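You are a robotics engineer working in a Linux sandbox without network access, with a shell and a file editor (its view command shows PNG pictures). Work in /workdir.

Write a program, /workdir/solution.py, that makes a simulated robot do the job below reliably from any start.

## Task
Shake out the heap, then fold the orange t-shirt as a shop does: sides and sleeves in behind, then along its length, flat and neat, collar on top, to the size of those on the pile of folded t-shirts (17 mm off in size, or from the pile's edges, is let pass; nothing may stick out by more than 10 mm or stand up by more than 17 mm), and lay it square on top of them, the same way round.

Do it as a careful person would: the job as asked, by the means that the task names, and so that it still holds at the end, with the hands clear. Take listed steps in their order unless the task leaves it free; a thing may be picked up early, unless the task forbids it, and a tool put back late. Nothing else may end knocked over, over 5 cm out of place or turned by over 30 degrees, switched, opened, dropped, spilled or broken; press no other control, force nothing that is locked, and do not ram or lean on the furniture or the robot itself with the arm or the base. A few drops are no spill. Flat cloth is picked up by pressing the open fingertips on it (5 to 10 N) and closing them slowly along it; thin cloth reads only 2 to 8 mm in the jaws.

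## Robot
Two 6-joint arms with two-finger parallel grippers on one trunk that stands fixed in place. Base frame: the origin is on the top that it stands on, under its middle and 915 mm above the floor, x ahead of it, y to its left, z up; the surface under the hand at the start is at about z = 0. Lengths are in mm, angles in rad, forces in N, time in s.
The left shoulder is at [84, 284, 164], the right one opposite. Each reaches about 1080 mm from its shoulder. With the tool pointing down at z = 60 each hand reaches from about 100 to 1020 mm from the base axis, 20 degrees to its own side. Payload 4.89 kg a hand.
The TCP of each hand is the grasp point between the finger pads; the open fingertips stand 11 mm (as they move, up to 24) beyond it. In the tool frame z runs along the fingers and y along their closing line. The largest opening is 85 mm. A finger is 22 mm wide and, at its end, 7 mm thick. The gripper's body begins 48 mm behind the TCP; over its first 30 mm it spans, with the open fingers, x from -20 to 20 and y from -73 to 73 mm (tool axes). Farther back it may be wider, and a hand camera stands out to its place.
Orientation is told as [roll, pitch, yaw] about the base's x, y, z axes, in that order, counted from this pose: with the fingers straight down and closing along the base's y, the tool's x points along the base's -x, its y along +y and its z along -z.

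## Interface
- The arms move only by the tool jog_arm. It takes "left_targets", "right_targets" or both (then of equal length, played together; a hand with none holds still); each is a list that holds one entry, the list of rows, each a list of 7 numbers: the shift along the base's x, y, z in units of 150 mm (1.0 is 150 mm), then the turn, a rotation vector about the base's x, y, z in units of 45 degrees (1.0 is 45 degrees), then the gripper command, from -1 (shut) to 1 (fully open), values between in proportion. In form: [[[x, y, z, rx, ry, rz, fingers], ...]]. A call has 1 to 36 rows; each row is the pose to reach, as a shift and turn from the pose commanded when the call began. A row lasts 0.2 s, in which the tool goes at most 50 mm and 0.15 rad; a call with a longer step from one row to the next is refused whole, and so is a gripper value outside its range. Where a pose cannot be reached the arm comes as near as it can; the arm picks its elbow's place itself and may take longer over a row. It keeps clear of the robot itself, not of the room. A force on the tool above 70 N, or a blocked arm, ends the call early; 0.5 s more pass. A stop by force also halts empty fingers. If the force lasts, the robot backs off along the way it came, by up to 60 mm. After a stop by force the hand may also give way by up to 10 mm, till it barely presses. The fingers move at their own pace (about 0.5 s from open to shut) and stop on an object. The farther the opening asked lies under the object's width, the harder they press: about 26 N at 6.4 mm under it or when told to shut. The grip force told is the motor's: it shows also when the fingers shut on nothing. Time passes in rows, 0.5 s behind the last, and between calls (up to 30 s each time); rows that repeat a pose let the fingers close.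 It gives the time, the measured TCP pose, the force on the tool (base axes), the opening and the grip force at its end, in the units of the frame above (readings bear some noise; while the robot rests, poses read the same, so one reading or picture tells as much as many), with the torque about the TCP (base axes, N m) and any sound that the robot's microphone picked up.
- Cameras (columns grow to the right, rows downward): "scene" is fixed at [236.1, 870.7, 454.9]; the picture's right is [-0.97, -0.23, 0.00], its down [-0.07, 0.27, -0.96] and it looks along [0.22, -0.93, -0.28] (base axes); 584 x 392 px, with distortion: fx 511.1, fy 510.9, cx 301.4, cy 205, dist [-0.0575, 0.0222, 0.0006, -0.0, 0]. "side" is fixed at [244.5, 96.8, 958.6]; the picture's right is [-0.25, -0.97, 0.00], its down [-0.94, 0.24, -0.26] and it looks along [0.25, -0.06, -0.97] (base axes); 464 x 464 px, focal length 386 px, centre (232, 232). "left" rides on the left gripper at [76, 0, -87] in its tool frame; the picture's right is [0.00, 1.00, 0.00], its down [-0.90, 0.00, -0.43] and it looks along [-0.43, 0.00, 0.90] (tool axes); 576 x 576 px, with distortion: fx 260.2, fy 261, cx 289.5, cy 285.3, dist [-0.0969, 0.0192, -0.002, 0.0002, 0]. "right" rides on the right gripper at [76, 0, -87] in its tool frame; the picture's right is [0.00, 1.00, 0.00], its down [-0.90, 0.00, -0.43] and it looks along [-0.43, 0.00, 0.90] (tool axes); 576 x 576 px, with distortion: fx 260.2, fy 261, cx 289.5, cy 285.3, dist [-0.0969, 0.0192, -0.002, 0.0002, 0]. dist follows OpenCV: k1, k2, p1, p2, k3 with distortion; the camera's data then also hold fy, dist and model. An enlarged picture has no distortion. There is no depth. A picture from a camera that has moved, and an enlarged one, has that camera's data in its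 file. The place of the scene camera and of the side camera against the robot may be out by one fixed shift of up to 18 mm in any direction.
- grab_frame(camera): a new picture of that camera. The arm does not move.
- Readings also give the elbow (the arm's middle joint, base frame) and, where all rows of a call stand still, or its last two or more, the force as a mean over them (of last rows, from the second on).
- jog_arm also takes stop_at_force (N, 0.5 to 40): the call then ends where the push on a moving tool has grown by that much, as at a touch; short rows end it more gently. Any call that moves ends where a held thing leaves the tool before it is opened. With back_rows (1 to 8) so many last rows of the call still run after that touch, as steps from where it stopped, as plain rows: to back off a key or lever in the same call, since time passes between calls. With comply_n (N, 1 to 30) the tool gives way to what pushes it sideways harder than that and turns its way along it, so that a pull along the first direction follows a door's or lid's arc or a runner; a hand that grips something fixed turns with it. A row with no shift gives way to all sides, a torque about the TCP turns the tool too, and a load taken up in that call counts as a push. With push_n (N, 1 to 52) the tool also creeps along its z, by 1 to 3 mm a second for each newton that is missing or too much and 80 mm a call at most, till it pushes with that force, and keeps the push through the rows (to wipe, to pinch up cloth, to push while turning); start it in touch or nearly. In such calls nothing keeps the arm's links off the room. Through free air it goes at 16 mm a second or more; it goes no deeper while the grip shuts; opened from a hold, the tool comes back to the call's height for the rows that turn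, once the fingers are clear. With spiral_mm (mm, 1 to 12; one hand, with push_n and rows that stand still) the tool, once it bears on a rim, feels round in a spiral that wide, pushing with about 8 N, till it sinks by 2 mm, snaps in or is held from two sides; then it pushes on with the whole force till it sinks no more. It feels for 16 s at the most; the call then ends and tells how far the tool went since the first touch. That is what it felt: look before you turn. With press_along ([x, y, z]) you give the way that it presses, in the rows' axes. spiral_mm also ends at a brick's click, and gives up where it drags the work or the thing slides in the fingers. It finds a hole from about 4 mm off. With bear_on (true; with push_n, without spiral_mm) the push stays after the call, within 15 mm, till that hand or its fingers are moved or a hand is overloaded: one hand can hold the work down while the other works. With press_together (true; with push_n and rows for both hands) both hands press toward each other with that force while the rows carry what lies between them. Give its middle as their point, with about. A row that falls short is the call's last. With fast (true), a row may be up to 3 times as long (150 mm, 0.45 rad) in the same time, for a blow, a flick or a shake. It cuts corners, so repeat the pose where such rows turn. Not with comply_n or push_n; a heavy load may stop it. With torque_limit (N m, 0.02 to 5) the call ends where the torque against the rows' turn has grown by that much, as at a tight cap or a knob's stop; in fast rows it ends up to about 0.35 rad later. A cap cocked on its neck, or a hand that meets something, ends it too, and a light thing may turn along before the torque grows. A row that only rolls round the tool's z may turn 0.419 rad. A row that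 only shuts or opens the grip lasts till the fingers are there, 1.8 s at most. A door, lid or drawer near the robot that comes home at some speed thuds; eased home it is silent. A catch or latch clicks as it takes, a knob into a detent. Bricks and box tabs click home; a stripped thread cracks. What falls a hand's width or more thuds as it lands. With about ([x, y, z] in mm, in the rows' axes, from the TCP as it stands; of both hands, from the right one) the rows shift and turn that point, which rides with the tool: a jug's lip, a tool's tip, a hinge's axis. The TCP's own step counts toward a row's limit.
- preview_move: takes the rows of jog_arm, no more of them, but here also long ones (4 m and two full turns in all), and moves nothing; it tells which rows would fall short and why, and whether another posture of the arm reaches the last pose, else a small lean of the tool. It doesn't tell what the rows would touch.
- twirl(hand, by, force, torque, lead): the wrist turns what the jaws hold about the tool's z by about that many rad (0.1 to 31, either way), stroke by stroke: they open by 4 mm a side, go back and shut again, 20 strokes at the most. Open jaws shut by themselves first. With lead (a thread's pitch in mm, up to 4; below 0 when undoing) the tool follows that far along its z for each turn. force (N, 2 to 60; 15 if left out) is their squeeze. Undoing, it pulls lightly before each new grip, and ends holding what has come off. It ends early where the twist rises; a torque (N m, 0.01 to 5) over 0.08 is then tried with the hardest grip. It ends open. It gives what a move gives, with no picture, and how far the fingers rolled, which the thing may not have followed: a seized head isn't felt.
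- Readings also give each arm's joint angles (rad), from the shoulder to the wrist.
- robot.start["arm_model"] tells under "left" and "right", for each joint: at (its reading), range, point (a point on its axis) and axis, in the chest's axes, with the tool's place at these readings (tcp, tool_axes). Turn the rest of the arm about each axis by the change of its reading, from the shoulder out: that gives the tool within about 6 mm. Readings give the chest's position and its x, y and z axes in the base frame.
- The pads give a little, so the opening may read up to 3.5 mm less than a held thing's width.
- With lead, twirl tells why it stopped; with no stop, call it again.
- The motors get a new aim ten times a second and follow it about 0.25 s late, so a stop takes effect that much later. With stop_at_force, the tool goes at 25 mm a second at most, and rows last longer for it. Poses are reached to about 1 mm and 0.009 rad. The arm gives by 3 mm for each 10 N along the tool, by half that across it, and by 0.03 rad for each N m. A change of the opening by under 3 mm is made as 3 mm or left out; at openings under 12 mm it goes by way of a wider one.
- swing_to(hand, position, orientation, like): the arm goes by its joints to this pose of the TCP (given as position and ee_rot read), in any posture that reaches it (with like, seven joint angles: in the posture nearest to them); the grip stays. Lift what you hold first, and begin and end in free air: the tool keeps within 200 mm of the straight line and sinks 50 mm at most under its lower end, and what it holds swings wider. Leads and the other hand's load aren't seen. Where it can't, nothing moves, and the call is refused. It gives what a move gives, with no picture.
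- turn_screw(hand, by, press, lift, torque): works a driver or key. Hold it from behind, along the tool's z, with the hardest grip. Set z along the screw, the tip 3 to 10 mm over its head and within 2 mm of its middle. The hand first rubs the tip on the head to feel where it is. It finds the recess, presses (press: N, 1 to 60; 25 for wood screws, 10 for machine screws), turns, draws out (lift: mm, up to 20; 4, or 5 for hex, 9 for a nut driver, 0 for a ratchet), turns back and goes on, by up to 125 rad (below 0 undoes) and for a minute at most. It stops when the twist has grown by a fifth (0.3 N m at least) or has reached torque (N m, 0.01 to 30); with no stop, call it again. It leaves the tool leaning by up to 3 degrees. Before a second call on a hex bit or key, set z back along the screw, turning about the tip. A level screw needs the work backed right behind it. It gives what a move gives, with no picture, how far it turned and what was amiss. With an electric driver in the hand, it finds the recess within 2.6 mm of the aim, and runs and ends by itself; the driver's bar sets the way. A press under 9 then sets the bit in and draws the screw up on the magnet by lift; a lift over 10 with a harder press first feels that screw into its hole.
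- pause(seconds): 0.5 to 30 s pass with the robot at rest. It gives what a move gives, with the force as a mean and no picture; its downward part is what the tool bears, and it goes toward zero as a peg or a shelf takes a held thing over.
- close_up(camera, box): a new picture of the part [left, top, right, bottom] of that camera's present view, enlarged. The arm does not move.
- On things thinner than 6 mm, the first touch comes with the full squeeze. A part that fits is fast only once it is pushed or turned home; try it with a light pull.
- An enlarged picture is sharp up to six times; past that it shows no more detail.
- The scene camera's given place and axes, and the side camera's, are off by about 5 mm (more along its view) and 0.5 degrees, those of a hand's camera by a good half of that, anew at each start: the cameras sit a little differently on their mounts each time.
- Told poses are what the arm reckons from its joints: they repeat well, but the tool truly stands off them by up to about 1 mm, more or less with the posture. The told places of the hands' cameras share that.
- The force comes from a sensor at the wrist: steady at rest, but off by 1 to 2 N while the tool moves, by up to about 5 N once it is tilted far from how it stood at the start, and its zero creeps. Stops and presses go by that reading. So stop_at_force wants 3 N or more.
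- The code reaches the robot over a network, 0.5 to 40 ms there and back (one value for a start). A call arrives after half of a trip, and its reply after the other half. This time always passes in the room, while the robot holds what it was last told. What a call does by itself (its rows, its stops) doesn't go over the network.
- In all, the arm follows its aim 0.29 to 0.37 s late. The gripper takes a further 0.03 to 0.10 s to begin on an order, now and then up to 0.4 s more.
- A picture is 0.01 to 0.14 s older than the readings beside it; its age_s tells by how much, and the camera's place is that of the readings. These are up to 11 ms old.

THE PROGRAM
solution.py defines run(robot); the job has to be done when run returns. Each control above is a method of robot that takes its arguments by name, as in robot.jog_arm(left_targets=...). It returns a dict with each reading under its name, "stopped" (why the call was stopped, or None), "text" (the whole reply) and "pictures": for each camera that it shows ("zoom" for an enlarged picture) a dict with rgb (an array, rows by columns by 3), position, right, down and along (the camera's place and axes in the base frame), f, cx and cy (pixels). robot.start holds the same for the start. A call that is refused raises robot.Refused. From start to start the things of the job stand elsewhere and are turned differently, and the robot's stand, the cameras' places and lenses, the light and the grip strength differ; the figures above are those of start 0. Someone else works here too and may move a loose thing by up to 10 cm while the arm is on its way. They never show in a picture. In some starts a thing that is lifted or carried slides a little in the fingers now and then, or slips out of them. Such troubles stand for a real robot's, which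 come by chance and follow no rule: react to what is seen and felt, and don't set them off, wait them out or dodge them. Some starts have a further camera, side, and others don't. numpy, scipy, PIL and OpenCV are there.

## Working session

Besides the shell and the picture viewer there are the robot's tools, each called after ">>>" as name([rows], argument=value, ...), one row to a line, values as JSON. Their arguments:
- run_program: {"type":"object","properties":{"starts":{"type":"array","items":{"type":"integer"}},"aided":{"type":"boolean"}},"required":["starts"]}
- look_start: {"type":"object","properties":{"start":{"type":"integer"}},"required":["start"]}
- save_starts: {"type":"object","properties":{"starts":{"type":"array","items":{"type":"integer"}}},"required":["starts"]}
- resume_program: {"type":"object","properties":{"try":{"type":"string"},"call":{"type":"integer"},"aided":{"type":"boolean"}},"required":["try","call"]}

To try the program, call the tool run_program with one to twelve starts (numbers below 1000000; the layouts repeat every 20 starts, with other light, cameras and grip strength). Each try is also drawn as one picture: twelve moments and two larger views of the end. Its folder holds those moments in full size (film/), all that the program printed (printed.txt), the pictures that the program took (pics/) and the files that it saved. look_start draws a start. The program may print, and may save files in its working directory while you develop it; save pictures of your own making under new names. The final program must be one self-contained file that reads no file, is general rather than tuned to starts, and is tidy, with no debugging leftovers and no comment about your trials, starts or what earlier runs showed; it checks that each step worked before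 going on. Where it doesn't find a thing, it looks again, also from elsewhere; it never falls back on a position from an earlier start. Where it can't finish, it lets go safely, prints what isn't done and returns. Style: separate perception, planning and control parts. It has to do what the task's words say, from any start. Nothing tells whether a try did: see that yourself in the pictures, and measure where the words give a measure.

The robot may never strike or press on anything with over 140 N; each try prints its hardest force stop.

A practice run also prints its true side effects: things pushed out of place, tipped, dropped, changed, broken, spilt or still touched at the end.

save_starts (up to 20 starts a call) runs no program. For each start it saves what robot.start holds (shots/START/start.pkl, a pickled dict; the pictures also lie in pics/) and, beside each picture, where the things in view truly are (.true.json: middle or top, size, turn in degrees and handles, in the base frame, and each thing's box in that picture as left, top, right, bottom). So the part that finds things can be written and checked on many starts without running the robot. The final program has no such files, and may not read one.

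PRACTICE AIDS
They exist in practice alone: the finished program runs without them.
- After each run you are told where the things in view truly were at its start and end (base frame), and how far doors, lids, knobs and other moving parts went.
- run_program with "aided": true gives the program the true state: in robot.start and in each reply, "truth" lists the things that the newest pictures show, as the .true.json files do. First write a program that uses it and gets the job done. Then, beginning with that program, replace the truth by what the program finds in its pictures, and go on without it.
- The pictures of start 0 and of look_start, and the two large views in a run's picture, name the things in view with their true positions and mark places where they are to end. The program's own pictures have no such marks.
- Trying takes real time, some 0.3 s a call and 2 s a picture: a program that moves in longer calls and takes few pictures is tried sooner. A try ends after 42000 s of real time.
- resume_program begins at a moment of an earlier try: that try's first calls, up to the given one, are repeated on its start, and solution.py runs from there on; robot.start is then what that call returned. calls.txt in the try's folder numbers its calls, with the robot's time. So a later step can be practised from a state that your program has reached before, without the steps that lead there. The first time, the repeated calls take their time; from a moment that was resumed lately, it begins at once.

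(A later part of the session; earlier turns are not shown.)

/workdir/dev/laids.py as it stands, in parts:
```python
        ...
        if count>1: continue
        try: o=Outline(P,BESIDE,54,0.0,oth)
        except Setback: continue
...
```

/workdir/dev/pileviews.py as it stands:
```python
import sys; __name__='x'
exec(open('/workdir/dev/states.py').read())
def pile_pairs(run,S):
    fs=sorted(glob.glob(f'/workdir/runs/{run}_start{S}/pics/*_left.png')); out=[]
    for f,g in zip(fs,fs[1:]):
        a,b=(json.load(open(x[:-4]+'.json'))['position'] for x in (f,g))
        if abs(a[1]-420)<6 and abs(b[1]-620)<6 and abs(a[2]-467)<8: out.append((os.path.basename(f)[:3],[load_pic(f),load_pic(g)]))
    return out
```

>>> run_program(starts=[72,73,74,75,76,77,78,79,80,82,83,101])

```text
start 72: the program ran to its end; ended at 220 s after 171 calls; force stops 0; side effects: none; picture: runs/028_start72/film.png
truly, at the start (base frame, mm): orange t-shirt middle [354.0, 77.0, 32.0], its own corners (two of the hem, then the upper outer ends) [[350.0, 156.0, 1.0], [358.0, 84.0, 1.0], [256.0, 28.0, 1.0], [431.0, 132.0, 1.0]], the middle of its top edge [332.0, -7.0, 5.0], 21% lying open; salad spinner lid middle [578.0, 530.0, 148.0], turned to -0.0 degrees (shut 0.0, open 100.0); nutcracker lever middle [817.0, 372.0, 245.0], turned to 85.0 degrees (shut 0.0, open 85.0); salad spinner crank middle [580.0, 375.0, 69.0], turned to -0.0 degrees (shut 0.0, open 360.0); salad spinner basket middle [580.0, 530.0, 63.0], turned to 0.0 degrees (shut 0.0, open 90.0); salad spinner middle [580.0, 522.0, 70.0], turned -90.0 degrees; paper towel roll middle [807.0, 499.0, 140.0], turned 3.0 degrees; sealed box of foil sheets middle [765.0, -100.0, 45.0], turned -76.0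 degrees; walnut middle [656.0, 121.0, 14.0], turned 0.0 degrees; walnut middle [699.0, 293.0, 14.0], turned -97.0 degrees; ramekin middle [561.0, -279.0, 23.0], turned -105.0 degrees; walnut middle [676.0, 219.0, 14.0], turned -79.0 degrees; folded blue t-shirt middle [304.0, 532.0, 31.0], turned -82.0 degrees
truly, at the end (base frame, mm): orange t-shirt middle [291.0, 529.0, 53.0], its own corners (two of the hem, then the upper outer ends) [[377.0, 572.0, 57.0], [384.0, 523.0, 51.0], [306.0, 545.0, 55.0], [308.0, 489.0, 56.0]], the middle of its top edge [407.0, 538.0, 43.0], 28% lying open; salad spinner lid middle [578.0, 530.0, 148.0], turned to -0.0 degrees (shut 0.0, open 100.0); salad spinner crank middle [580.0, 375.0, 69.0], turned to -0.0 degrees (shut 0.0, open 360.0); folded blue t-shirt middle [304.0, 532.0, 31.0], turned -82.0 degrees; salad spinner basket middle [580.0, 530.0, 63.0], turned to 0.0 degrees (shut 0.0, open 90.0); salad spinner middle [580.0, 522.0, 70.0], turned -90.0 degrees; folded green t-shirt middle [308.0, 533.0, 10.0], turned -83.0 degrees
truly, parts that move: salad spinner lid turns from 0 (shut) to 100 (open) degrees: -0 at the start, -0 to -0 on the way, -0 at the end; nutcracker lever turns from 0 (shut) to 85 (open) degrees: 85 at the start, 85 to 85 on the way, 85 at the end; salad spinner crank turns from 0 (shut) to 360 (open) degrees: -0 at the start, -0 to -0 on the way, -0 at the end; salad spinner basket turns from 0 (shut) to 90 (open) degrees: 0 at the start, 0 to 0 on the way, 0 at the end; hand coffee mill crank turns from 0 (shut) to 360 (open) degrees: 0 at the start, 0 to 0 on the way, 0 at the end; hand coffee mill grounds drawer slides from 0 (shut) to 75 (open) mm: 0 at the start, 0 to 0 on the way, 0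 at the end

start 73: the program ran to its end; ended at 193 s after 148 calls; force stops 0; side effects: none; picture: runs/028_start73/film.png
truly, at the start (base frame, mm): orange t-shirt middle [336.0, 83.0, 32.0], its own corners (two of the hem, then the upper outer ends) [[340.0, 4.0, 1.0], [332.0, 76.0, 1.0], [434.0, 132.0, 1.0], [259.0, 28.0, 1.0]], the middle of its top edge [358.0, 167.0, 5.0], 21% lying open; salad spinner lid middle [578.0, 530.0, 148.0], turned to -0.0 degrees (shut 0.0, open 100.0); salad spinner crank middle [580.0, 375.0, 69.0], turned to -0.0 degrees (shut 0.0, open 360.0); nutcracker lever middle [810.0, 358.0, 245.0], turned to 85.0 degrees (shut 0.0, open 85.0); salad spinner basket middle [580.0, 530.0, 63.0], turned to 0.0 degrees (shut 0.0, open 90.0); salad spinner middle [580.0, 522.0, 70.0], turned -90.0 degrees; paper towel roll middle [800.0, 485.0, 140.0], turned -2.0 degrees; walnut middle [684.0, 271.0, 14.0], turned -82.0 degrees; sealed box of foil sheets middle [765.0, -100.0, 45.0], turned -76.0 degrees; rinsed brussels sprout middle [770.0, 599.0, 16.0], turned -12.0 degrees; ramekin middle [552.0, -221.0, 23.0], turned -81.0 degrees; walnut middle [687.0, 206.0, 14.0], turned -50.0 degrees; walnut middle [675.0, 124.0, 14.0], turned -18.0 degrees; folded blue t-shirt middle [296.0, 527.0, 31.0], turned -106.0 degrees; nutcracker middle [814.0, 255.0, 37.0], turned 2.0 degrees; folded green t-shirt middle [295.0, 521.0, 10.0], turned -108.0 degrees
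truly, at the end (base frame, mm): orange t-shirt middle [288.0, 533.0, 54.0], its own corners (two of the hem, then the upper outer ends) [[367.0, 522.0, 55.0], [350.0, 477.0, 53.0], [273.0, 503.0, 52.0], [319.0, 578.0, 50.0]], the middle of its top edge [384.0, 496.0, 43.0], 28% lying open; salad spinner lid middle [578.0, 530.0, 148.0], turned to -0.0 degrees (shut 0.0, open 100.0); salad spinner crank middle [580.0, 375.0, 69.0], turned to -0.0 degrees (shut 0.0, open 360.0); folded blue t-shirt middle [296.0, 527.0, 31.0], turned -106.0 degrees; salad spinner basket middle [580.0, 530.0, 63.0], turned to 0.0 degrees (shut 0.0, open 90.0); salad spinner middle [580.0, 522.0, 70.0], turned -90.0 degrees
truly, parts that move: salad spinner lid turns from 0 (shut) to 100 (open) degrees: -0 at the start, -0 to -0 on the way, -0 at the end; salad spinner crank turns from 0 (shut) to 360 (open) degrees: -0 at the start, -0 to -0 on the way, -0 at the end; nutcracker lever turns from 0 (shut) to 85 (open) degrees: 85 at the start, 85 to 85 on the way, 85 at the end; salad spinner basket turns from 0 (shut) to 90 (open) degrees: 0 at the start, 0 to 0 on the way, 0 at the end; hand coffee mill crank turns from 0 (shut) to 360 (open) degrees: 0 at the start, 0 to 0 on the way, 0 at the end; hand coffee mill grounds drawer slides from 0 (shut) to 75 (open) mm: 0 at the start, 0 to 0 on the way, 0 at the end

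start 74: the program ran to its end; ended at 334 s after 217 calls; force stops 0; side effects: none; picture: runs/028_start74/film.png
truly, at the start (base frame, mm): orange t-shirt middle [336.0, 83.0, 32.0], its own corners (two of the hem, then the upper outer ends) [[340.0, 4.0, 1.0], [332.0, 76.0, 1.0], [434.0, 132.0, 1.0], [259.0, 28.0, 1.0]], the middle of its top edge [358.0, 167.0, 5.0], 21% lying open; salad spinner crank middle [580.0, 375.0, 69.0], turned to -0.0 degrees (shut 0.0, open 360.0); salad spinner lid middle [578.0, 530.0, 148.0], turned to -0.0 degrees (shut 0.0, open 100.0); nutcracker lever middle [811.0, 354.0, 245.0], turned to 85.0 degrees (shut 0.0, open 85.0); ramekin middle [557.0, -235.0, 23.0], turned -88.0 degrees; salad spinner middle [580.0, 522.0, 70.0], turned -90.0 degrees; walnut middle [659.0, 282.0, 14.0], turned -93.0 degrees; salad spinner basket middle [580.0, 530.0, 63.0], turned to 0.0 degrees (shut 0.0, open 90.0); sealed box of foil sheets middle [765.0, -100.0, 45.0], turned -76.0 degrees; walnut middle [689.0, 207.0, 14.0], turned -46.0 degrees; walnut middle [667.0, 131.0, 14.0], turned -6.0 degrees; paper towel roll middle [841.0, 485.0, 140.0], turned 1.0 degrees; nutcracker middle [816.0, 251.0, 37.0], turned 3.0 degrees; folded blue t-shirt middle [259.0, 518.0, 31.0], turned -82.0 degrees; folded green t-shirt middle [263.0, 519.0, 10.0], turned -83.0 degrees; rinsed brussels sprout middle [734.0, 595.0, 16.0], turned -6.0 degrees
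truly, at the end (base frame, mm): orange t-shirt middle [263.0, 513.0, 54.0], its own corners (two of the hem, then the upper outer ends) [[342.0, 551.0, 55.0], [342.0, 509.0, 54.0], [286.0, 447.0, 50.0], [257.0, 547.0, 50.0]], the middle of its top edge [372.0, 527.0, 44.0], 28% lying open; salad spinner lid middle [578.0, 530.0, 148.0], turned to -0.0 degrees (shut 0.0, open 100.0); salad spinner crank middle [580.0, 375.0, 69.0], turned to -0.0 degrees (shut 0.0, open 360.0); folded blue t-shirt middle [259.0, 518.0, 31.0], turned -82.0 degrees; salad spinner basket middle [580.0, 530.0, 63.0], turned to 0.0 degrees (shut 0.0, open 90.0); salad spinner middle [580.0, 522.0, 70.0], turned -90.0 degrees; folded green t-shirt middle [263.0, 519.0, 10.0], turned -83.0 degrees
truly, parts that move: salad spinner crank turns from 0 (shut) to 360 (open) degrees: -0 at the start, -0 to -0 on the way, -0 at the end; salad spinner lid turns from 0 (shut) to 100 (open) degrees: -0 at the start, -0 to -0 on the way, -0 at the end; nutcracker lever turns from 0 (shut) to 85 (open) degrees: 85 at the start, 85 to 85 on the way, 85 at the end; salad spinner basket turns from 0 (shut) to 90 (open) degrees: 0 at the start, 0 to 0 on the way, 0 at the end; hand coffee mill crank turns from 0 (shut) to 360 (open) degrees: 0 at the start, 0 to 0 on the way, 0 at the end; hand coffee mill grounds drawer slides from 0 (shut) to 75 (open) mm: 0 at the start, 0 to 0 on the way, 0 at the end

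start 75: the program ran to its end; ended at 342 s after 240 calls; force stops 0; side effects: none; picture: runs/028_start75/film.png
truly, at the start (base frame, mm): orange t-shirt middle [354.0, 77.0, 32.0], its own corners (two of the hem, then the upper outer ends) [[350.0, 156.0, 1.0], [358.0, 84.0, 1.0], [256.0, 28.0, 1.0], [431.0, 132.0, 1.0]], the middle of its top edge [332.0, -7.0, 5.0], 21% lying open; salad spinner lid middle [578.0, 530.0, 148.0], turned to -0.0 degrees (shut 0.0, open 100.0); salad spinner crank middle [580.0, 375.0, 69.0], turned to -0.0 degrees (shut 0.0, open 360.0); salad spinner basket middle [580.0, 530.0, 63.0], turned to 0.0 degrees (shut 0.0, open 90.0); nutcracker lever middle [834.0, 361.0, 245.0], turned to 85.0 degrees (shut 0.0, open 85.0); salad spinner middle [580.0, 522.0, 70.0], turned -90.0 degrees; paper towel roll middle [846.0, 499.0, 140.0], turned 1.0 degrees; walnut middle [664.0, 280.0, 14.0], turned -88.0 degrees; ramekin middle [584.0, -208.0, 23.0], turned -97.0 degrees; rinsed brussels sprout middle [762.0, 594.0, 16.0], turned 3.0 degrees; walnut middle [670.0, 212.0, 14.0], turned -55.0 degrees; folded blue t-shirt middle [305.0, 526.0, 31.0], turned -92.0 degrees; rinsed brussels sprout middle [775.0, 647.0, 16.0], turned -1.0 degrees; folded green t-shirt middle [306.0, 520.0, 10.0], turned -93.0 degrees; sealed box of foil sheets middle [765.0, -100.0, 45.0], turned -76.0 degrees; nutcracker middle [826.0, 259.0, 37.0], turned -4.0 degrees
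truly, at the end (base frame, mm): orange t-shirt middle [297.0, 527.0, 54.0], its own corners (two of the hem, then the upper outer ends) [[374.0, 553.0, 52.0], [377.0, 515.0, 48.0], [295.0, 464.0, 51.0], [319.0, 596.0, 51.0]], the middle of its top edge [392.0, 507.0, 44.0], 27% lying open; salad spinner lid middle [578.0, 530.0, 148.0], turned to -0.0 degrees (shut 0.0, open 100.0); salad spinner crank middle [580.0, 375.0, 69.0], turned to -0.0 degrees (shut 0.0, open 360.0); folded blue t-shirt middle [304.0, 526.0, 31.0], turned -92.0 degrees; salad spinner basket middle [580.0, 530.0, 63.0], turned to 0.0 degrees (shut 0.0, open 90.0); salad spinner middle [580.0, 522.0, 70.0], turned -90.0 degrees; folded green t-shirt middle [306.0, 520.0, 10.0], turned -93.0 degrees
truly, parts that move: salad spinner lid turns from 0 (shut) to 100 (open) degrees: -0 at the start, -0 to -0 on the way, -0 at the end; salad spinner crank turns from 0 (shut) to 360 (open) degrees: -0 at the start, -0 to -0 on the way, -0 at the end; salad spinner basket turns from 0 (shut) to 90 (open) degrees: 0 at the start, 0 to 0 on the way, 0 at the end; nutcracker lever turns from 0 (shut) to 85 (open) degrees: 85 at the start, 85 to 85 on the way, 85 at the end; hand coffee mill crank turns from 0 (shut) to 360 (open) degrees: 0 at the start, 0 to 0 on the way, 0 at the end; hand coffee mill grounds drawer slides from 0 (shut) to 75 (open) mm: 0 at the start, 0 to 0 on the way, 0 at the end
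Starting over: a side sticks out by 18 mm

start 76: the program ran to its end; ended at 410 s after 281 calls; force stops 0; side effects: none; picture: runs/028_start76/film.png
truly, at the start (base frame, mm): orange t-shirt middle [354.0, 77.0, 32.0], its own corners (two of the hem, then the upper outer ends) [[350.0, 156.0, 1.0], [358.0, 84.0, 1.0], [256.0, 28.0, 1.0], [431.0, 132.0, 1.0]], the middle of its top edge [332.0, -7.0, 5.0], 21% lying open; salad spinner lid middle [578.0, 530.0, 148.0], turned to -0.0 degrees (shut 0.0, open 100.0); salad spinner crank middle [580.0, 375.0, 69.0], turned to -0.0 degrees (shut 0.0, open 360.0); sealed box of foil sheets middle [765.0, -100.0, 45.0], turned -76.0 degrees; ramekin middle [575.0, -257.0, 23.0], turned -84.0 degrees; nutcracker lever middle [822.0, 363.0, 245.0], turned to 85.0 degrees (shut 0.0, open 85.0); salad spinner basket middle [580.0, 530.0, 63.0], turned to 0.0 degrees (shut 0.0, open 90.0); salad spinner middle [580.0, 522.0, 70.0], turned -90.0 degrees; walnut middle [691.0, 154.0, 14.0], turned -8.0 degrees; walnut middle [664.0, 290.0, 14.0], turned -97.0 degrees; paper towel roll middle [808.0, 501.0, 140.0], turned 2.0 degrees; walnut middle [678.0, 212.0, 14.0], turned -16.0 degrees; folded blue t-shirt middle [275.0, 532.0, 31.0], turned -67.0 degrees; folded green t-shirt middle [279.0, 527.0, 10.0], turned -69.0 degrees
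truly, at the end (base frame, mm): orange t-shirt middle [268.0, 531.0, 54.0], its own corners (two of the hem, then the upper outer ends) [[328.0, 562.0, 52.0], [341.0, 542.0, 56.0], [293.0, 458.0, 53.0], [268.0, 597.0, 51.0]], the middle of its top edge [358.0, 546.0, 43.0], 27% lying open; salad spinner lid middle [578.0, 530.0, 148.0], turned to -0.0 degrees (shut 0.0, open 100.0); salad spinner crank middle [580.0, 375.0, 69.0], turned to -0.0 degrees (shut 0.0, open 360.0); folded blue t-shirt middle [275.0, 532.0, 31.0], turned -67.0 degrees; salad spinner basket middle [580.0, 530.0, 63.0], turned to 0.0 degrees (shut 0.0, open 90.0); salad spinner middle [580.0, 522.0, 70.0], turned -90.0 degrees; folded green t-shirt middle [279.0, 527.0, 10.0], turned -69.0 degrees
truly, parts that move: salad spinner lid turns from 0 (shut) to 100 (open) degrees: -0 at the start, -0 to -0 on the way, -0 at the end; salad spinner crank turns from 0 (shut) to 360 (open) degrees: -0 at the start, -0 to -0 on the way, -0 at the end; nutcracker lever turns from 0 (shut) to 85 (open) degrees: 85 at the start, 85 to 85 on the way, 85 at the end; salad spinner basket turns from 0 (shut) to 90 (open) degrees: 0 at the start, 0 to 0 on the way, 0 at the end; hand coffee mill crank turns from 0 (shut) to 360 (open) degrees: 0 at the start, 0 to 0 on the way, 0 at the end; hand coffee mill grounds drawer slides from 0 (shut) to 75 (open) mm: 0 at the start, 0 to 0 on the way, 0 at the end
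Starting over: the length is off by 24 mm

start 77: the program ran to its end; ended at 201 s after 144 calls; force stops 0; side effects: none; picture: runs/028_start77/film.png
truly, at the start (base frame, mm): orange t-shirt middle [358.0, 80.0, 35.0], its own corners (two of the hem, then the upper outer ends) [[402.0, 73.0, 1.0], [352.0, 53.0, 2.0], [242.0, 70.0, 1.0], [398.0, 138.0, 1.0]], the middle of its top edge [329.0, 81.0, 56.0], 18% lying open; salad spinner lid middle [578.0, 530.0, 148.0], turned to -0.0 degrees (shut 0.0, open 100.0); sealed box of foil sheets middle [765.0, -100.0, 45.0], turned -76.0 degrees; nutcracker lever middle [810.0, 368.0, 245.0], turned to 85.0 degrees (shut 0.0, open 85.0); salad spinner crank middle [580.0, 375.0, 69.0], turned to -0.0 degrees (shut 0.0, open 360.0); ramekin middle [540.0, -276.0, 23.0], turned -103.0 degrees; salad spinner basket middle [580.0, 530.0, 63.0], turned to 0.0 degrees (shut 0.0, open 90.0); salad spinner middle [580.0, 522.0, 70.0], turned -90.0 degrees; paper towel roll middle [807.0, 506.0, 140.0], turned 0.0 degrees; walnut middle [686.0, 275.0, 14.0], turned -84.0 degrees; walnut middle [662.0, 132.0, 14.0], turned -12.0 degrees; walnut middle [687.0, 206.0, 14.0], turned -50.0 degrees; folded blue t-shirt middle [284.0, 527.0, 31.0], turned -79.0 degrees
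truly, at the end (base frame, mm): orange t-shirt middle [276.0, 527.0, 54.0], its own corners (two of the hem, then the upper outer ends) [[340.0, 546.0, 58.0], [348.0, 512.0, 55.0], [301.0, 458.0, 51.0], [278.0, 617.0, 51.0]], the middle of its top edge [383.0, 550.0, 43.0], 28% lying open; salad spinner lid middle [578.0, 530.0, 148.0], turned to -0.0 degrees (shut 0.0, open 100.0); salad spinner crank middle [580.0, 375.0, 69.0], turned to -0.0 degrees (shut 0.0, open 360.0); folded blue t-shirt middle [284.0, 527.0, 31.0], turned -79.0 degrees; salad spinner basket middle [580.0, 530.0, 63.0], turned to 0.0 degrees (shut 0.0, open 90.0); salad spinner middle [580.0, 522.0, 70.0], turned -90.0 degrees; folded green t-shirt middle [288.0, 528.0, 10.0], turned -80.0 degrees
truly, parts that move: salad spinner lid turns from 0 (shut) to 100 (open) degrees: -0 at the start, -0 to -0 on the way, -0 at the end; nutcracker lever turns from 0 (shut) to 85 (open) degrees: 85 at the start, 85 to 85 on the way, 85 at the end; salad spinner crank turns from 0 (shut) to 360 (open) degrees: -0 at the start, -0 to -0 on the way, -0 at the end; salad spinner basket turns from 0 (shut) to 90 (open) degrees: 0 at the start, 0 to 0 on the way, 0 at the end; hand coffee mill crank turns from 0 (shut) to 360 (open) degrees: 0 at the start, 0 to 0 on the way, 0 at the end; hand coffee mill grounds drawer slides from 0 (shut) to 75 (open) mm: 0 at the start, 0 to 0 on the way, 0 at the end

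start 78: the program ran to its end; ended at 615 s after 436 calls; force stops 0; side effects: none; picture: runs/028_start78/film.png
truly, at the start (base frame, mm): orange t-shirt middle [358.0, 80.0, 35.0], its own corners (two of the hem, then the upper outer ends) [[402.0, 73.0, 1.0], [352.0, 53.0, 2.0], [242.0, 71.0, 1.0], [398.0, 138.0, 1.0]], the middle of its top edge [329.0, 81.0, 56.0], 18% lying open; salad spinner lid middle [578.0, 530.0, 148.0], turned to -0.0 degrees (shut 0.0, open 100.0); nutcracker lever middle [809.0, 369.0, 245.0], turned to 85.0 degrees (shut 0.0, open 85.0); salad spinner basket middle [580.0, 530.0, 63.0], turned to 0.0 degrees (shut 0.0, open 90.0); paper towel roll middle [818.0, 504.0, 140.0], turned 7.0 degrees; salad spinner middle [580.0, 522.0, 70.0], turned -90.0 degrees; salad spinner crank middle [580.0, 375.0, 69.0], turned to -0.0 degrees (shut 0.0, open 360.0); walnut middle [655.0, 289.0, 14.0], turned -113.0 degrees; ramekin middle [560.0, -274.0, 23.0], turned -110.0 degrees; rinsed brussels sprout middle [781.0, 648.0, 16.0], turned 1.0 degrees; rinsed brussels sprout middle [729.0, 687.0, 16.0], turned 6.0 degrees; sealed box of foil sheets middle [765.0, -100.0, 45.0], turned -76.0 degrees; walnut middle [661.0, 210.0, 14.0], turned -84.0 degrees; nutcracker middle [819.0, 267.0, 37.0], turned 5.0 degrees; hand coffee mill middle [530.0, 810.0, 74.0], turned -90.0 degrees; folded blue t-shirt middle [285.0, 510.0, 31.0], turned -77.0 degrees
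truly, at the end (base frame, mm): orange t-shirt middle [287.0, 512.0, 54.0], its own corners (two of the hem, then the upper outer ends) [[352.0, 549.0, 53.0], [360.0, 499.0, 54.0], [310.0, 440.0, 51.0], [272.0, 584.0, 53.0]], the middle of its top edge [381.0, 545.0, 43.0], 28% lying open; salad spinner lid middle [578.0, 530.0, 148.0], turned to -0.0 degrees (shut 0.0, open 100.0); folded blue t-shirt middle [301.0, 511.0, 31.0], turned -78.0 degrees; salad spinner crank middle [580.0, 375.0, 69.0], turned to -0.0 degrees (shut 0.0, open 360.0); salad spinner basket middle [580.0, 530.0, 63.0], turned to 0.0 degrees (shut 0.0, open 90.0); folded green t-shirt middle [304.0, 513.0, 10.0], turned -79.0 degrees; salad spinner middle [580.0, 522.0, 70.0], turned -90.0 degrees
truly, parts that move: salad spinner lid turns from 0 (shut) to 100 (open) degrees: -0 at the start, -0 to -0 on the way, -0 at the end; nutcracker lever turns from 0 (shut) to 85 (open) degrees: 85 at the start, 85 to 85 on the way, 85 at the end; salad spinner basket turns from 0 (shut) to 90 (open) degrees: 0 at the start, 0 to 0 on the way, 0 at the end; salad spinner crank turns from 0 (shut) to 360 (open) degrees: -0 at the start, -0 to -0 on the way, -0 at the end; hand coffee mill crank turns from 0 (shut) to 360 (open) degrees: 0 at the start, 0 to 0 on the way, 0 at the end; hand coffee mill grounds drawer slides from 0 (shut) to 75 (open) mm: 0 at the start, 0 to 0 on the way, 0 at the end
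Starting over: the width is off by 15 mm

start 79: the program ran to its end; ended at 293 s after 185 calls; force stops 0; side effects: tee pile is still touched; child tee is still touched; picture: runs/028_start79/film.png
truly, at the start (base frame, mm): orange t-shirt middle [336.0, 83.0, 32.0], its own corners (two of the hem, then the upper outer ends) [[340.0, 4.0, 1.0], [332.0, 76.0, 1.0], [434.0, 132.0, 1.0], [259.0, 28.0, 1.0]], the middle of its top edge [358.0, 167.0, 5.0], 21% lying open; salad spinner crank middle [580.0, 375.0, 69.0], turned to -0.0 degrees (shut 0.0, open 360.0); salad spinner lid middle [578.0, 530.0, 148.0], turned to -0.0 degrees (shut 0.0, open 100.0); nutcracker lever middle [815.0, 386.0, 245.0], turned to 85.0 degrees (shut 0.0, open 85.0); salad spinner middle [580.0, 522.0, 70.0], turned -90.0 degrees; salad spinner basket middle [580.0, 530.0, 63.0], turned to 0.0 degrees (shut 0.0, open 90.0); walnut middle [659.0, 290.0, 14.0], turned -104.0 degrees; walnut middle [673.0, 215.0, 14.0], turned -50.0 degrees; paper towel roll middle [800.0, 510.0, 140.0], turned 0.0 degrees; walnut middle [678.0, 127.0, 14.0], turned -14.0 degrees; ramekin middle [591.0, -252.0, 23.0], turned -84.0 degrees; nutcracker middle [811.0, 283.0, 37.0], turned -2.0 degrees; folded blue t-shirt middle [294.0, 524.0, 31.0], turned -115.0 degrees; sealed box of foil sheets middle [765.0, -100.0, 45.0], turned -76.0 degrees; folded green t-shirt middle [292.0, 524.0, 10.0], turned -117.0 degrees
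truly, at the end (base frame, mm): orange t-shirt middle [288.0, 519.0, 55.0], its own corners (two of the hem, then the upper outer ends) [[377.0, 511.0, 52.0], [356.0, 467.0, 56.0], [291.0, 478.0, 50.0], [304.0, 481.0, 70.0]], the middle of its top edge [376.0, 488.0, 43.0], 26% lying open; folded blue t-shirt middle [296.0, 520.0, 31.0], turned -112.0 degrees; folded green t-shirt middle [294.0, 518.0, 10.0], turned -114.0 degrees; salad spinner basket middle [580.0, 530.0, 63.0], turned to 0.0 degrees (shut 0.0, open 90.0); salad spinner middle [580.0, 522.0, 70.0], turned -90.0 degrees; salad spinner lid middle [578.0, 530.0, 148.0], turned to -0.0 degrees (shut 0.0, open 100.0); lid middle [265.0, 760.0, 56.0], turned -90.0 degrees; salad spinner crank middle [580.0, 375.0, 69.0], turned to -0.0 degrees (shut 0.0, open 360.0); hand coffee mill grounds drawer middle [502.0, 810.0, 35.0], slid to 0.0 (shut 0.0, open 75.0); hand coffee mill middle [530.0, 810.0, 74.0], turned -90.0 degrees; walnut middle [659.0, 290.0, 14.0], turned -104.0 degrees; preserving jar middle [280.0, 910.0, 62.0], turned -90.0 degrees; lid middle [280.0, 910.0, 119.0], turned -90.0 degrees; walnut middle [673.0, 215.0, 14.0], turned -50.0 degrees; yellow napkin middle [57.0, 837.0, 24.0], its own corners [[101.0, 943.0, 5.0], [47.0, 858.0, 1.0], [43.0, 768.0, 1.0], [93.0, 845.0, 33.0]], 14% lying open
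truly, parts that move: salad spinner crank turns from 0 (shut) to 360 (open) degrees: -0 at the start, -0 to -0 on the way, -0 at the end; salad spinner lid turns from 0 (shut) to 100 (open) degrees: -0 at the start, -0 to -0 on the way, -0 at the end; nutcracker lever turns from 0 (shut) to 85 (open) degrees: 85 at the start, 85 to 85 on the way, 85 at the end; salad spinner basket turns from 0 (shut) to 90 (open) degrees: 0 at the start, 0 to 0 on the way, 0 at the end; hand coffee mill crank turns from 0 (shut) to 360 (open) degrees: 0 at the start, 0 to 0 on the way, 0 at the end; hand coffee mill grounds drawer slides from 0 (shut) to 75 (open) mm: 0 at the start, 0 to 0 on the way, 0 at the end
Starting over: the arms have no room for a move
Starting over: the shirt was not found
Starting over: the shirt was not found
Starting over: the shirt was not found
Starting over: the shirt was not found
Not done: the shirt does not lie folded on the pile as asked; the shirt was not found

start 80: the program ran to its end; ended at 229 s after 174 calls; force stops 0; side effects: none; picture: runs/028_start80/film.png
truly, at the start (base frame, mm): orange t-shirt middle [358.0, 80.0, 35.0], its own corners (two of the hem, then the upper outer ends) [[402.0, 73.0, 1.0], [352.0, 53.0, 2.0], [242.0, 70.0, 1.0], [398.0, 138.0, 1.0]], the middle of its top edge [329.0, 81.0, 56.0], 18% lying open; salad spinner lid middle [578.0, 530.0, 148.0], turned to -0.0 degrees (shut 0.0, open 100.0); salad spinner crank middle [580.0, 375.0, 69.0], turned to -0.0 degrees (shut 0.0, open 360.0); salad spinner basket middle [580.0, 530.0, 63.0], turned to 0.0 degrees (shut 0.0, open 90.0); salad spinner middle [580.0, 522.0, 70.0], turned -90.0 degrees; nutcracker lever middle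 [832.0, 358.0, 245.0], turned to 85.0 degrees (shut 0.0, open 85.0); folded blue t-shirt middle [299.0, 514.0, 31.0], turned -85.0 degrees; paper towel roll middle [792.0, 495.0, 140.0], turned -3.0 degrees; ramekin middle [592.0, -240.0, 23.0], turned -102.0 degrees; folded green t-shirt middle [304.0, 513.0, 10.0], turned -86.0 degrees; walnut middle [680.0, 289.0, 14.0], turned -80.0 degrees; sealed box of foil sheets middle [765.0, -100.0, 45.0], turned -76.0 degrees; walnut middle [697.0, 217.0, 14.0], turned -59.0 degrees; walnut middle [674.0, 141.0, 14.0], turned 8.0 degrees
truly, at the end (base frame, mm): orange t-shirt middle [290.0, 518.0, 53.0], its own corners (two of the hem, then the upper outer ends) [[367.0, 548.0, 55.0], [373.0, 483.0, 51.0], [303.0, 450.0, 51.0], [279.0, 601.0, 50.0]], the middle of its top edge [395.0, 540.0, 44.0], 29% lying open; salad spinner lid middle [578.0, 530.0, 148.0], turned to -0.0 degrees (shut 0.0, open 100.0); folded blue t-shirt middle [298.0, 514.0, 31.0], turned -85.0 degrees; salad spinner crank middle [580.0, 375.0, 69.0], turned to -0.0 degrees (shut 0.0, open 360.0); salad spinner basket middle [580.0, 530.0, 63.0], turned to 0.0 degrees (shut 0.0, open 90.0); salad spinner middle [580.0, 522.0, 70.0], turned -90.0 degrees; folded green t-shirt middle [302.0, 513.0, 10.0], turned -86.0 degrees
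truly, parts that move: salad spinner lid turns from 0 (shut) to 100 (open) degrees: -0 at the start, -0 to -0 on the way, -0 at the end; salad spinner crank turns from 0 (shut) to 360 (open) degrees: -0 at the start, -0 to -0 on the way, -0 at the end; salad spinner basket turns from 0 (shut) to 90 (open) degrees: 0 at the start, 0 to 0 on the way, 0 at the end; nutcracker lever turns from 0 (shut) to 85 (open) degrees: 85 at the start, 85 to 85 on the way, 85 at the end; hand coffee mill crank turns from 0 (shut) to 360 (open) degrees: 0 at the start, 0 to 0 on the way, 0 at the end; hand coffee mill grounds drawer slides from 0 (shut) to 75 (open) mm: 0 at the start, 0 to 0 on the way, 0 at the end

start 82: the program ran to its end; ended at 296 s after 209 calls; force stops 0; side effects: none; picture: runs/028_start82/film.png
truly, at the start (base frame, mm): orange t-shirt middle [354.0, 77.0, 32.0], its own corners (two of the hem, then the upper outer ends) [[350.0, 156.0, 1.0], [358.0, 84.0, 1.0], [256.0, 28.0, 1.0], [431.0, 132.0, 1.0]], the middle of its top edge [332.0, -7.0, 5.0], 21% lying open; ramekin middle [571.0, -223.0, 23.0], turned -116.0 degrees; sealed box of foil sheets middle [765.0, -100.0, 45.0], turned -76.0 degrees; salad spinner crank middle [580.0, 375.0, 69.0], turned to -0.0 degrees (shut 0.0, open 360.0); salad spinner lid middle [578.0, 530.0, 148.0], turned to -0.0 degrees (shut 0.0, open 100.0); nutcracker lever middle [825.0, 384.0, 245.0], turned to 85.0 degrees (shut 0.0, open 85.0); walnut middle [658.0, 289.0, 14.0], turned -74.0 degrees; salad spinner middle [580.0, 522.0, 70.0], turned -90.0 degrees; salad spinner basket middle [580.0, 530.0, 63.0], turned to 0.0 degrees (shut 0.0, open 90.0); walnut middle [694.0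, 209.0, 14.0], turned -62.0 degrees; walnut middle [706.0, 120.0, 14.0], turned -1.0 degrees; folded blue t-shirt middle [273.0, 518.0, 31.0], turned -109.0 degrees; paper towel roll middle [810.0, 509.0, 140.0], turned -2.0 degrees
truly, at the end (base frame, mm): orange t-shirt middle [269.0, 520.0, 54.0], its own corners (two of the hem, then the upper outer ends) [[340.0, 518.0, 51.0], [338.0, 481.0, 53.0], [248.0, 451.0, 52.0], [292.0, 563.0, 50.0]], the middle of its top edge [373.0, 474.0, 43.0], 27% lying open; salad spinner lid middle [578.0, 530.0, 148.0], turned to -0.0 degrees (shut 0.0, open 100.0); salad spinner crank middle [580.0, 375.0, 69.0], turned to -0.0 degrees (shut 0.0, open 360.0); folded blue t-shirt middle [274.0, 520.0, 31.0], turned -110.0 degrees; salad spinner basket middle [580.0, 530.0, 63.0], turned to 0.0 degrees (shut 0.0, open 90.0); salad spinner middle [580.0, 522.0, 70.0], turned -90.0 degrees; folded green t-shirt middle [273.0, 516.0, 10.0], turned -112.0 degrees
truly, parts that move: salad spinner crank turns from 0 (shut) to 360 (open) degrees: -0 at the start, -0 to -0 on the way, -0 at the end; salad spinner lid turns from 0 (shut) to 100 (open) degrees: -0 at the start, -0 to -0 on the way, -0 at the end; nutcracker lever turns from 0 (shut) to 85 (open) degrees: 85 at the start, 85 to 85 on the way, 85 at the end; salad spinner basket turns from 0 (shut) to 90 (open) degrees: 0 at the start, 0 to 0 on the way, 0 at the end; hand coffee mill crank turns from 0 (shut) to 360 (open) degrees: 0 at the start, 0 to 0 on the way, 0 at the end; hand coffee mill grounds drawer slides from 0 (shut) to 75 (open) mm: 0 at the start, 0 to 0 on the way, 0 at the end

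start 83: the program ran to its end; ended at 298 s after 210 calls; force stops 0; side effects: none; picture: runs/028_start83/film.png
truly, at the start (base frame, mm): orange t-shirt middle [354.0, 77.0, 32.0], its own corners (two of the hem, then the upper outer ends) [[350.0, 156.0, 1.0], [358.0, 84.0, 1.0], [256.0, 28.0, 1.0], [431.0, 132.0, 1.0]], the middle of its top edge [332.0, -7.0, 5.0], 21% lying open; nutcracker lever middle [833.0, 369.0, 245.0], turned to 85.0 degrees (shut 0.0, open 85.0); salad spinner lid middle [578.0, 530.0, 148.0], turned to -0.0 degrees (shut 0.0, open 100.0); salad spinner crank middle [580.0, 375.0, 69.0], turned to -0.0 degrees (shut 0.0, open 360.0); paper towel roll middle [846.0, 507.0, 140.0], turned -2.0 degrees; salad spinner basket middle [580.0, 530.0, 63.0], turned to 0.0 degrees (shut 0.0, open 90.0); salad spinner middle [580.0, 522.0, 70.0], turned -90.0 degrees; sealed box of foil sheets middle [765.0, -100.0, 45.0], turned -76.0 degrees; walnut middle [672.0, 127.0, 14.0], turned -25.0 degrees; walnut middle [699.0, 278.0, 14.0], turned -122.0 degrees; ramekin middle [587.0, -274.0, 23.0], turned -101.0 degrees; walnut middle [695.0, 206.0, 14.0], turned -55.0 degrees; nutcracker middle [827.0, 266.0, 37.0], turned -4.0 degrees; rinsed brussels sprout middle [785.0, 620.0, 16.0], turned 7.0 degrees; rinsed brussels sprout middle [773.0, 683.0, 16.0], turned -20.0 degrees
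truly, at the end (base frame, mm): orange t-shirt middle [276.0, 520.0, 54.0], its own corners (two of the hem, then the upper outer ends) [[359.0, 537.0, 54.0], [359.0, 503.0, 60.0], [291.0, 453.0, 51.0], [269.0, 579.0, 56.0]], the middle of its top edge [386.0, 532.0, 43.0], 27% lying open; salad spinner lid middle [578.0, 530.0, 148.0], turned to -0.0 degrees (shut 0.0, open 100.0); salad spinner crank middle [580.0, 375.0, 69.0], turned to -0.0 degrees (shut 0.0, open 360.0); folded blue t-shirt middle [285.0, 518.0, 31.0], turned -84.0 degrees; salad spinner basket middle [580.0, 530.0, 63.0], turned to 0.0 degrees (shut 0.0, open 90.0); salad spinner middle [580.0, 522.0, 70.0], turned -90.0 degrees; folded green t-shirt middle [289.0, 517.0, 10.0], turned -86.0 degrees
truly, parts that move: nutcracker lever turns from 0 (shut) to 85 (open) degrees: 85 at the start, 85 to 85 on the way, 85 at the end; salad spinner lid turns from 0 (shut) to 100 (open) degrees: -0 at the start, -0 to -0 on the way, -0 at the end; salad spinner crank turns from 0 (shut) to 360 (open) degrees: -0 at the start, -0 to -0 on the way, -0 at the end; salad spinner basket turns from 0 (shut) to 90 (open) degrees: 0 at the start, 0 to 0 on the way, 0 at the end; hand coffee mill crank turns from 0 (shut) to 360 (open) degrees: 0 at the start, 0 to 0 on the way, 0 at the end; hand coffee mill grounds drawer slides from 0 (shut) to 75 (open) mm: 0 at the start, 0 to 0 on the way, 0 at the end

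start 101: the program ran to its end; ended at 709 s after 489 calls; force stops 0; side effects: none; picture: runs/028_start101/film.png
truly, at the start (base frame, mm): orange t-shirt middle [354.0, 77.0, 32.0], its own corners (two of the hem, then the upper outer ends) [[350.0, 156.0, 1.0], [358.0, 84.0, 1.0], [256.0, 28.0, 1.0], [431.0, 132.0, 1.0]], the middle of its top edge [332.0, -7.0, 5.0], 21% lying open; salad spinner lid middle [578.0, 530.0, 148.0], turned to -0.0 degrees (shut 0.0, open 100.0); salad spinner crank middle [580.0, 375.0, 69.0], turned to -0.0 degrees (shut 0.0, open 360.0); nutcracker lever middle [813.0, 381.0, 245.0], turned to 85.0 degrees (shut 0.0, open 85.0); salad spinner basket middle [580.0, 530.0, 63.0], turned to 0.0 degrees (shut 0.0, open 90.0); salad spinner middle [580.0, 522.0, 70.0], turned -90.0 degrees; paper towel roll middle [800.0, 510.0, 140.0], turned 0.0 degrees; sealed box of foil sheets middle [765.0, -100.0, 45.0], turned -76.0 degrees; walnut middle [667.0, 285.0, 14.0], turned -86.0 degrees; ramekin middle [583.0, -265.0, 23.0], turned -117.0 degrees; walnut middle [680.0, 131.0, 14.0], turned -20.0 degrees; walnut middle [681.0, 217.0, 14.0], turned -49.0 degrees; nutcracker middle [817.0, 278.0, 37.0], turned 3.0 degrees; folded blue t-shirt middle [306.0, 584.0, 31.0], turned -67.0 degrees; folded green t-shirt middle [302.0, 539.0, 10.0], turned -87.0 degrees
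truly, at the end (base frame, mm): orange t-shirt middle [302.0, 575.0, 54.0], its own corners (two of the hem, then the upper outer ends) [[367.0, 630.0, 61.0], [385.0, 588.0, 50.0], [351.0, 526.0, 51.0], [267.0, 627.0, 51.0]], the middle of its top edge [398.0, 630.0, 45.0], 27% lying open; salad spinner lid middle [578.0, 530.0, 148.0], turned to -0.0 degrees (shut 0.0, open 100.0); salad spinner crank middle [580.0, 375.0, 69.0], turned to -0.0 degrees (shut 0.0, open 360.0); salad spinner basket middle [580.0, 530.0, 63.0], turned to 0.0 degrees (shut 0.0, open 90.0); folded blue t-shirt middle [311.0, 582.0, 31.0], turned -70.0 degrees; salad spinner middle [580.0, 522.0, 70.0], turned -90.0 degrees; folded green t-shirt middle [306.0, 535.0, 10.0], turned -88.0 degrees
truly, parts that move: salad spinner lid turns from 0 (shut) to 100 (open) degrees: -0 at the start, -0 to -0 on the way, -0 at the end; salad spinner crank turns from 0 (shut) to 360 (open) degrees: -0 at the start, -0 to -0 on the way, -0 at the end; nutcracker lever turns from 0 (shut) to 85 (open) degrees: 85 at the start, 85 to 85 on the way, 85 at the end; salad spinner basket turns from 0 (shut) to 90 (open) degrees: 0 at the start, 0 to 0 on the way, 0 at the end; hand coffee mill crank turns from 0 (shut) to 360 (open) degrees: 0 at the start, 0 to 0 on the way, 0 at the end; hand coffee mill grounds drawer slides from 0 (shut) to 75 (open) mm: 0 at the start, 0 to 0 on the way, 0 at the end
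Starting over: the shirt sticks out over the pile by 13 mm
Starting over: the shirt sticks out over the pile by 17 mm
```

```bash
cd /workdir; sed -i 's/Outline(P,BESIDE,54,0.0,oth)/Outline(P,BESIDE,54,0.0,oth,0.5)/' dev/ends.py dev/laids.py; python3 dev/ends.py 028 72 73 74 75 76 77 78 80 82 83 101; tail -32 runs/028_start79/calls.txt | tr '\n' ';'
```

```text
s72 187x229 r2 d18 0deg o[-4, 0, -2, 5] sh0 rise 9.0 pile [305. 537.] laid [304. 533.]
s73 184x234 r2 d14 1deg o[0, 4, -1, -2] sh0 rise 7.5 pile [293. 530.] laid [291. 531.]
s74 185x220 r3 d12 0deg o[3, -15, -6, 8] sh0 rise 10.5 pile [263. 520.] laid [273. 514.]
s75 183x226 r5 d26 0deg o[0, -5, -2, 2] sh0 rise 9.0 pile [306. 530.] laid [308. 527.]
s76 177x222 r3 d13 -2deg o[-5, -3, -1, -2] sh0 rise 6.0 pile [275. 535.] laid [276. 536.]
s77 184x226 r3 d15 2deg o[-2, -3, -1, 0] sh0 rise 7.5 pile [291. 527.] laid [290. 526.]
s78 187x231 r2 d18 -1deg o[-4, 5, 2, 0] sh0 rise 9.0 pile [303. 512.] laid [298. 511.]
s80 190x231 r4 d13 3deg o[-2, -1, 7, 2] sh0 rise 10.5 pile [299. 516.] laid [297. 517.]
s82 174x224 r1 d11 -3deg o[1, -7, -5, -2] sh0 rise 7.5 pile [277. 519.] laid [281. 516.]
s83 186x230 r3 d14 -0deg o[-2, 2, 3, -1] sh0 rise 7.5 pile [286. 515.] laid [284. 517.]
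s101 185x227 r3 d17 4deg o[-4, 0, 1, 5] sh0 rise 7.5 pile [307. 579.] laid [305. 578.]
154 237.4 s jog_arm;155 238.7 s jog_arm;156 240.5 s jog_arm;157 242.4 s jog_arm;158 244.3 s jog_arm;159 246.1 s jog_arm;160 248.0 s jog_arm;161 249.5 s jog_arm;162 251.4 s jog_arm;163 253.3 s jog_arm;164 255.3 s jog_arm;165 257.1 s jog_arm;166 258.8 s jog_arm;167 260.3 s jog_arm;168 262.2 s jog_arm;169 264.1 s jog_arm;170 266.0 s jog_arm;171 267.9 s jog_arm;172 269.8 s jog_arm;173 271.3 s jog_arm;174 273.1 s jog_arm;175 275.0 s jog_arm;176 277.0 s jog_arm;177 278.9 s jog_arm;178 280.8 s jog_arm;179 282.3 s jog_arm;180 284.1 s jog_arm;181 286.1 s jog_arm;182 288.0 s jog_arm;183 289.9 s jog_arm;184 291.8 s jog_arm;185 293.3 s jog_arm;
```

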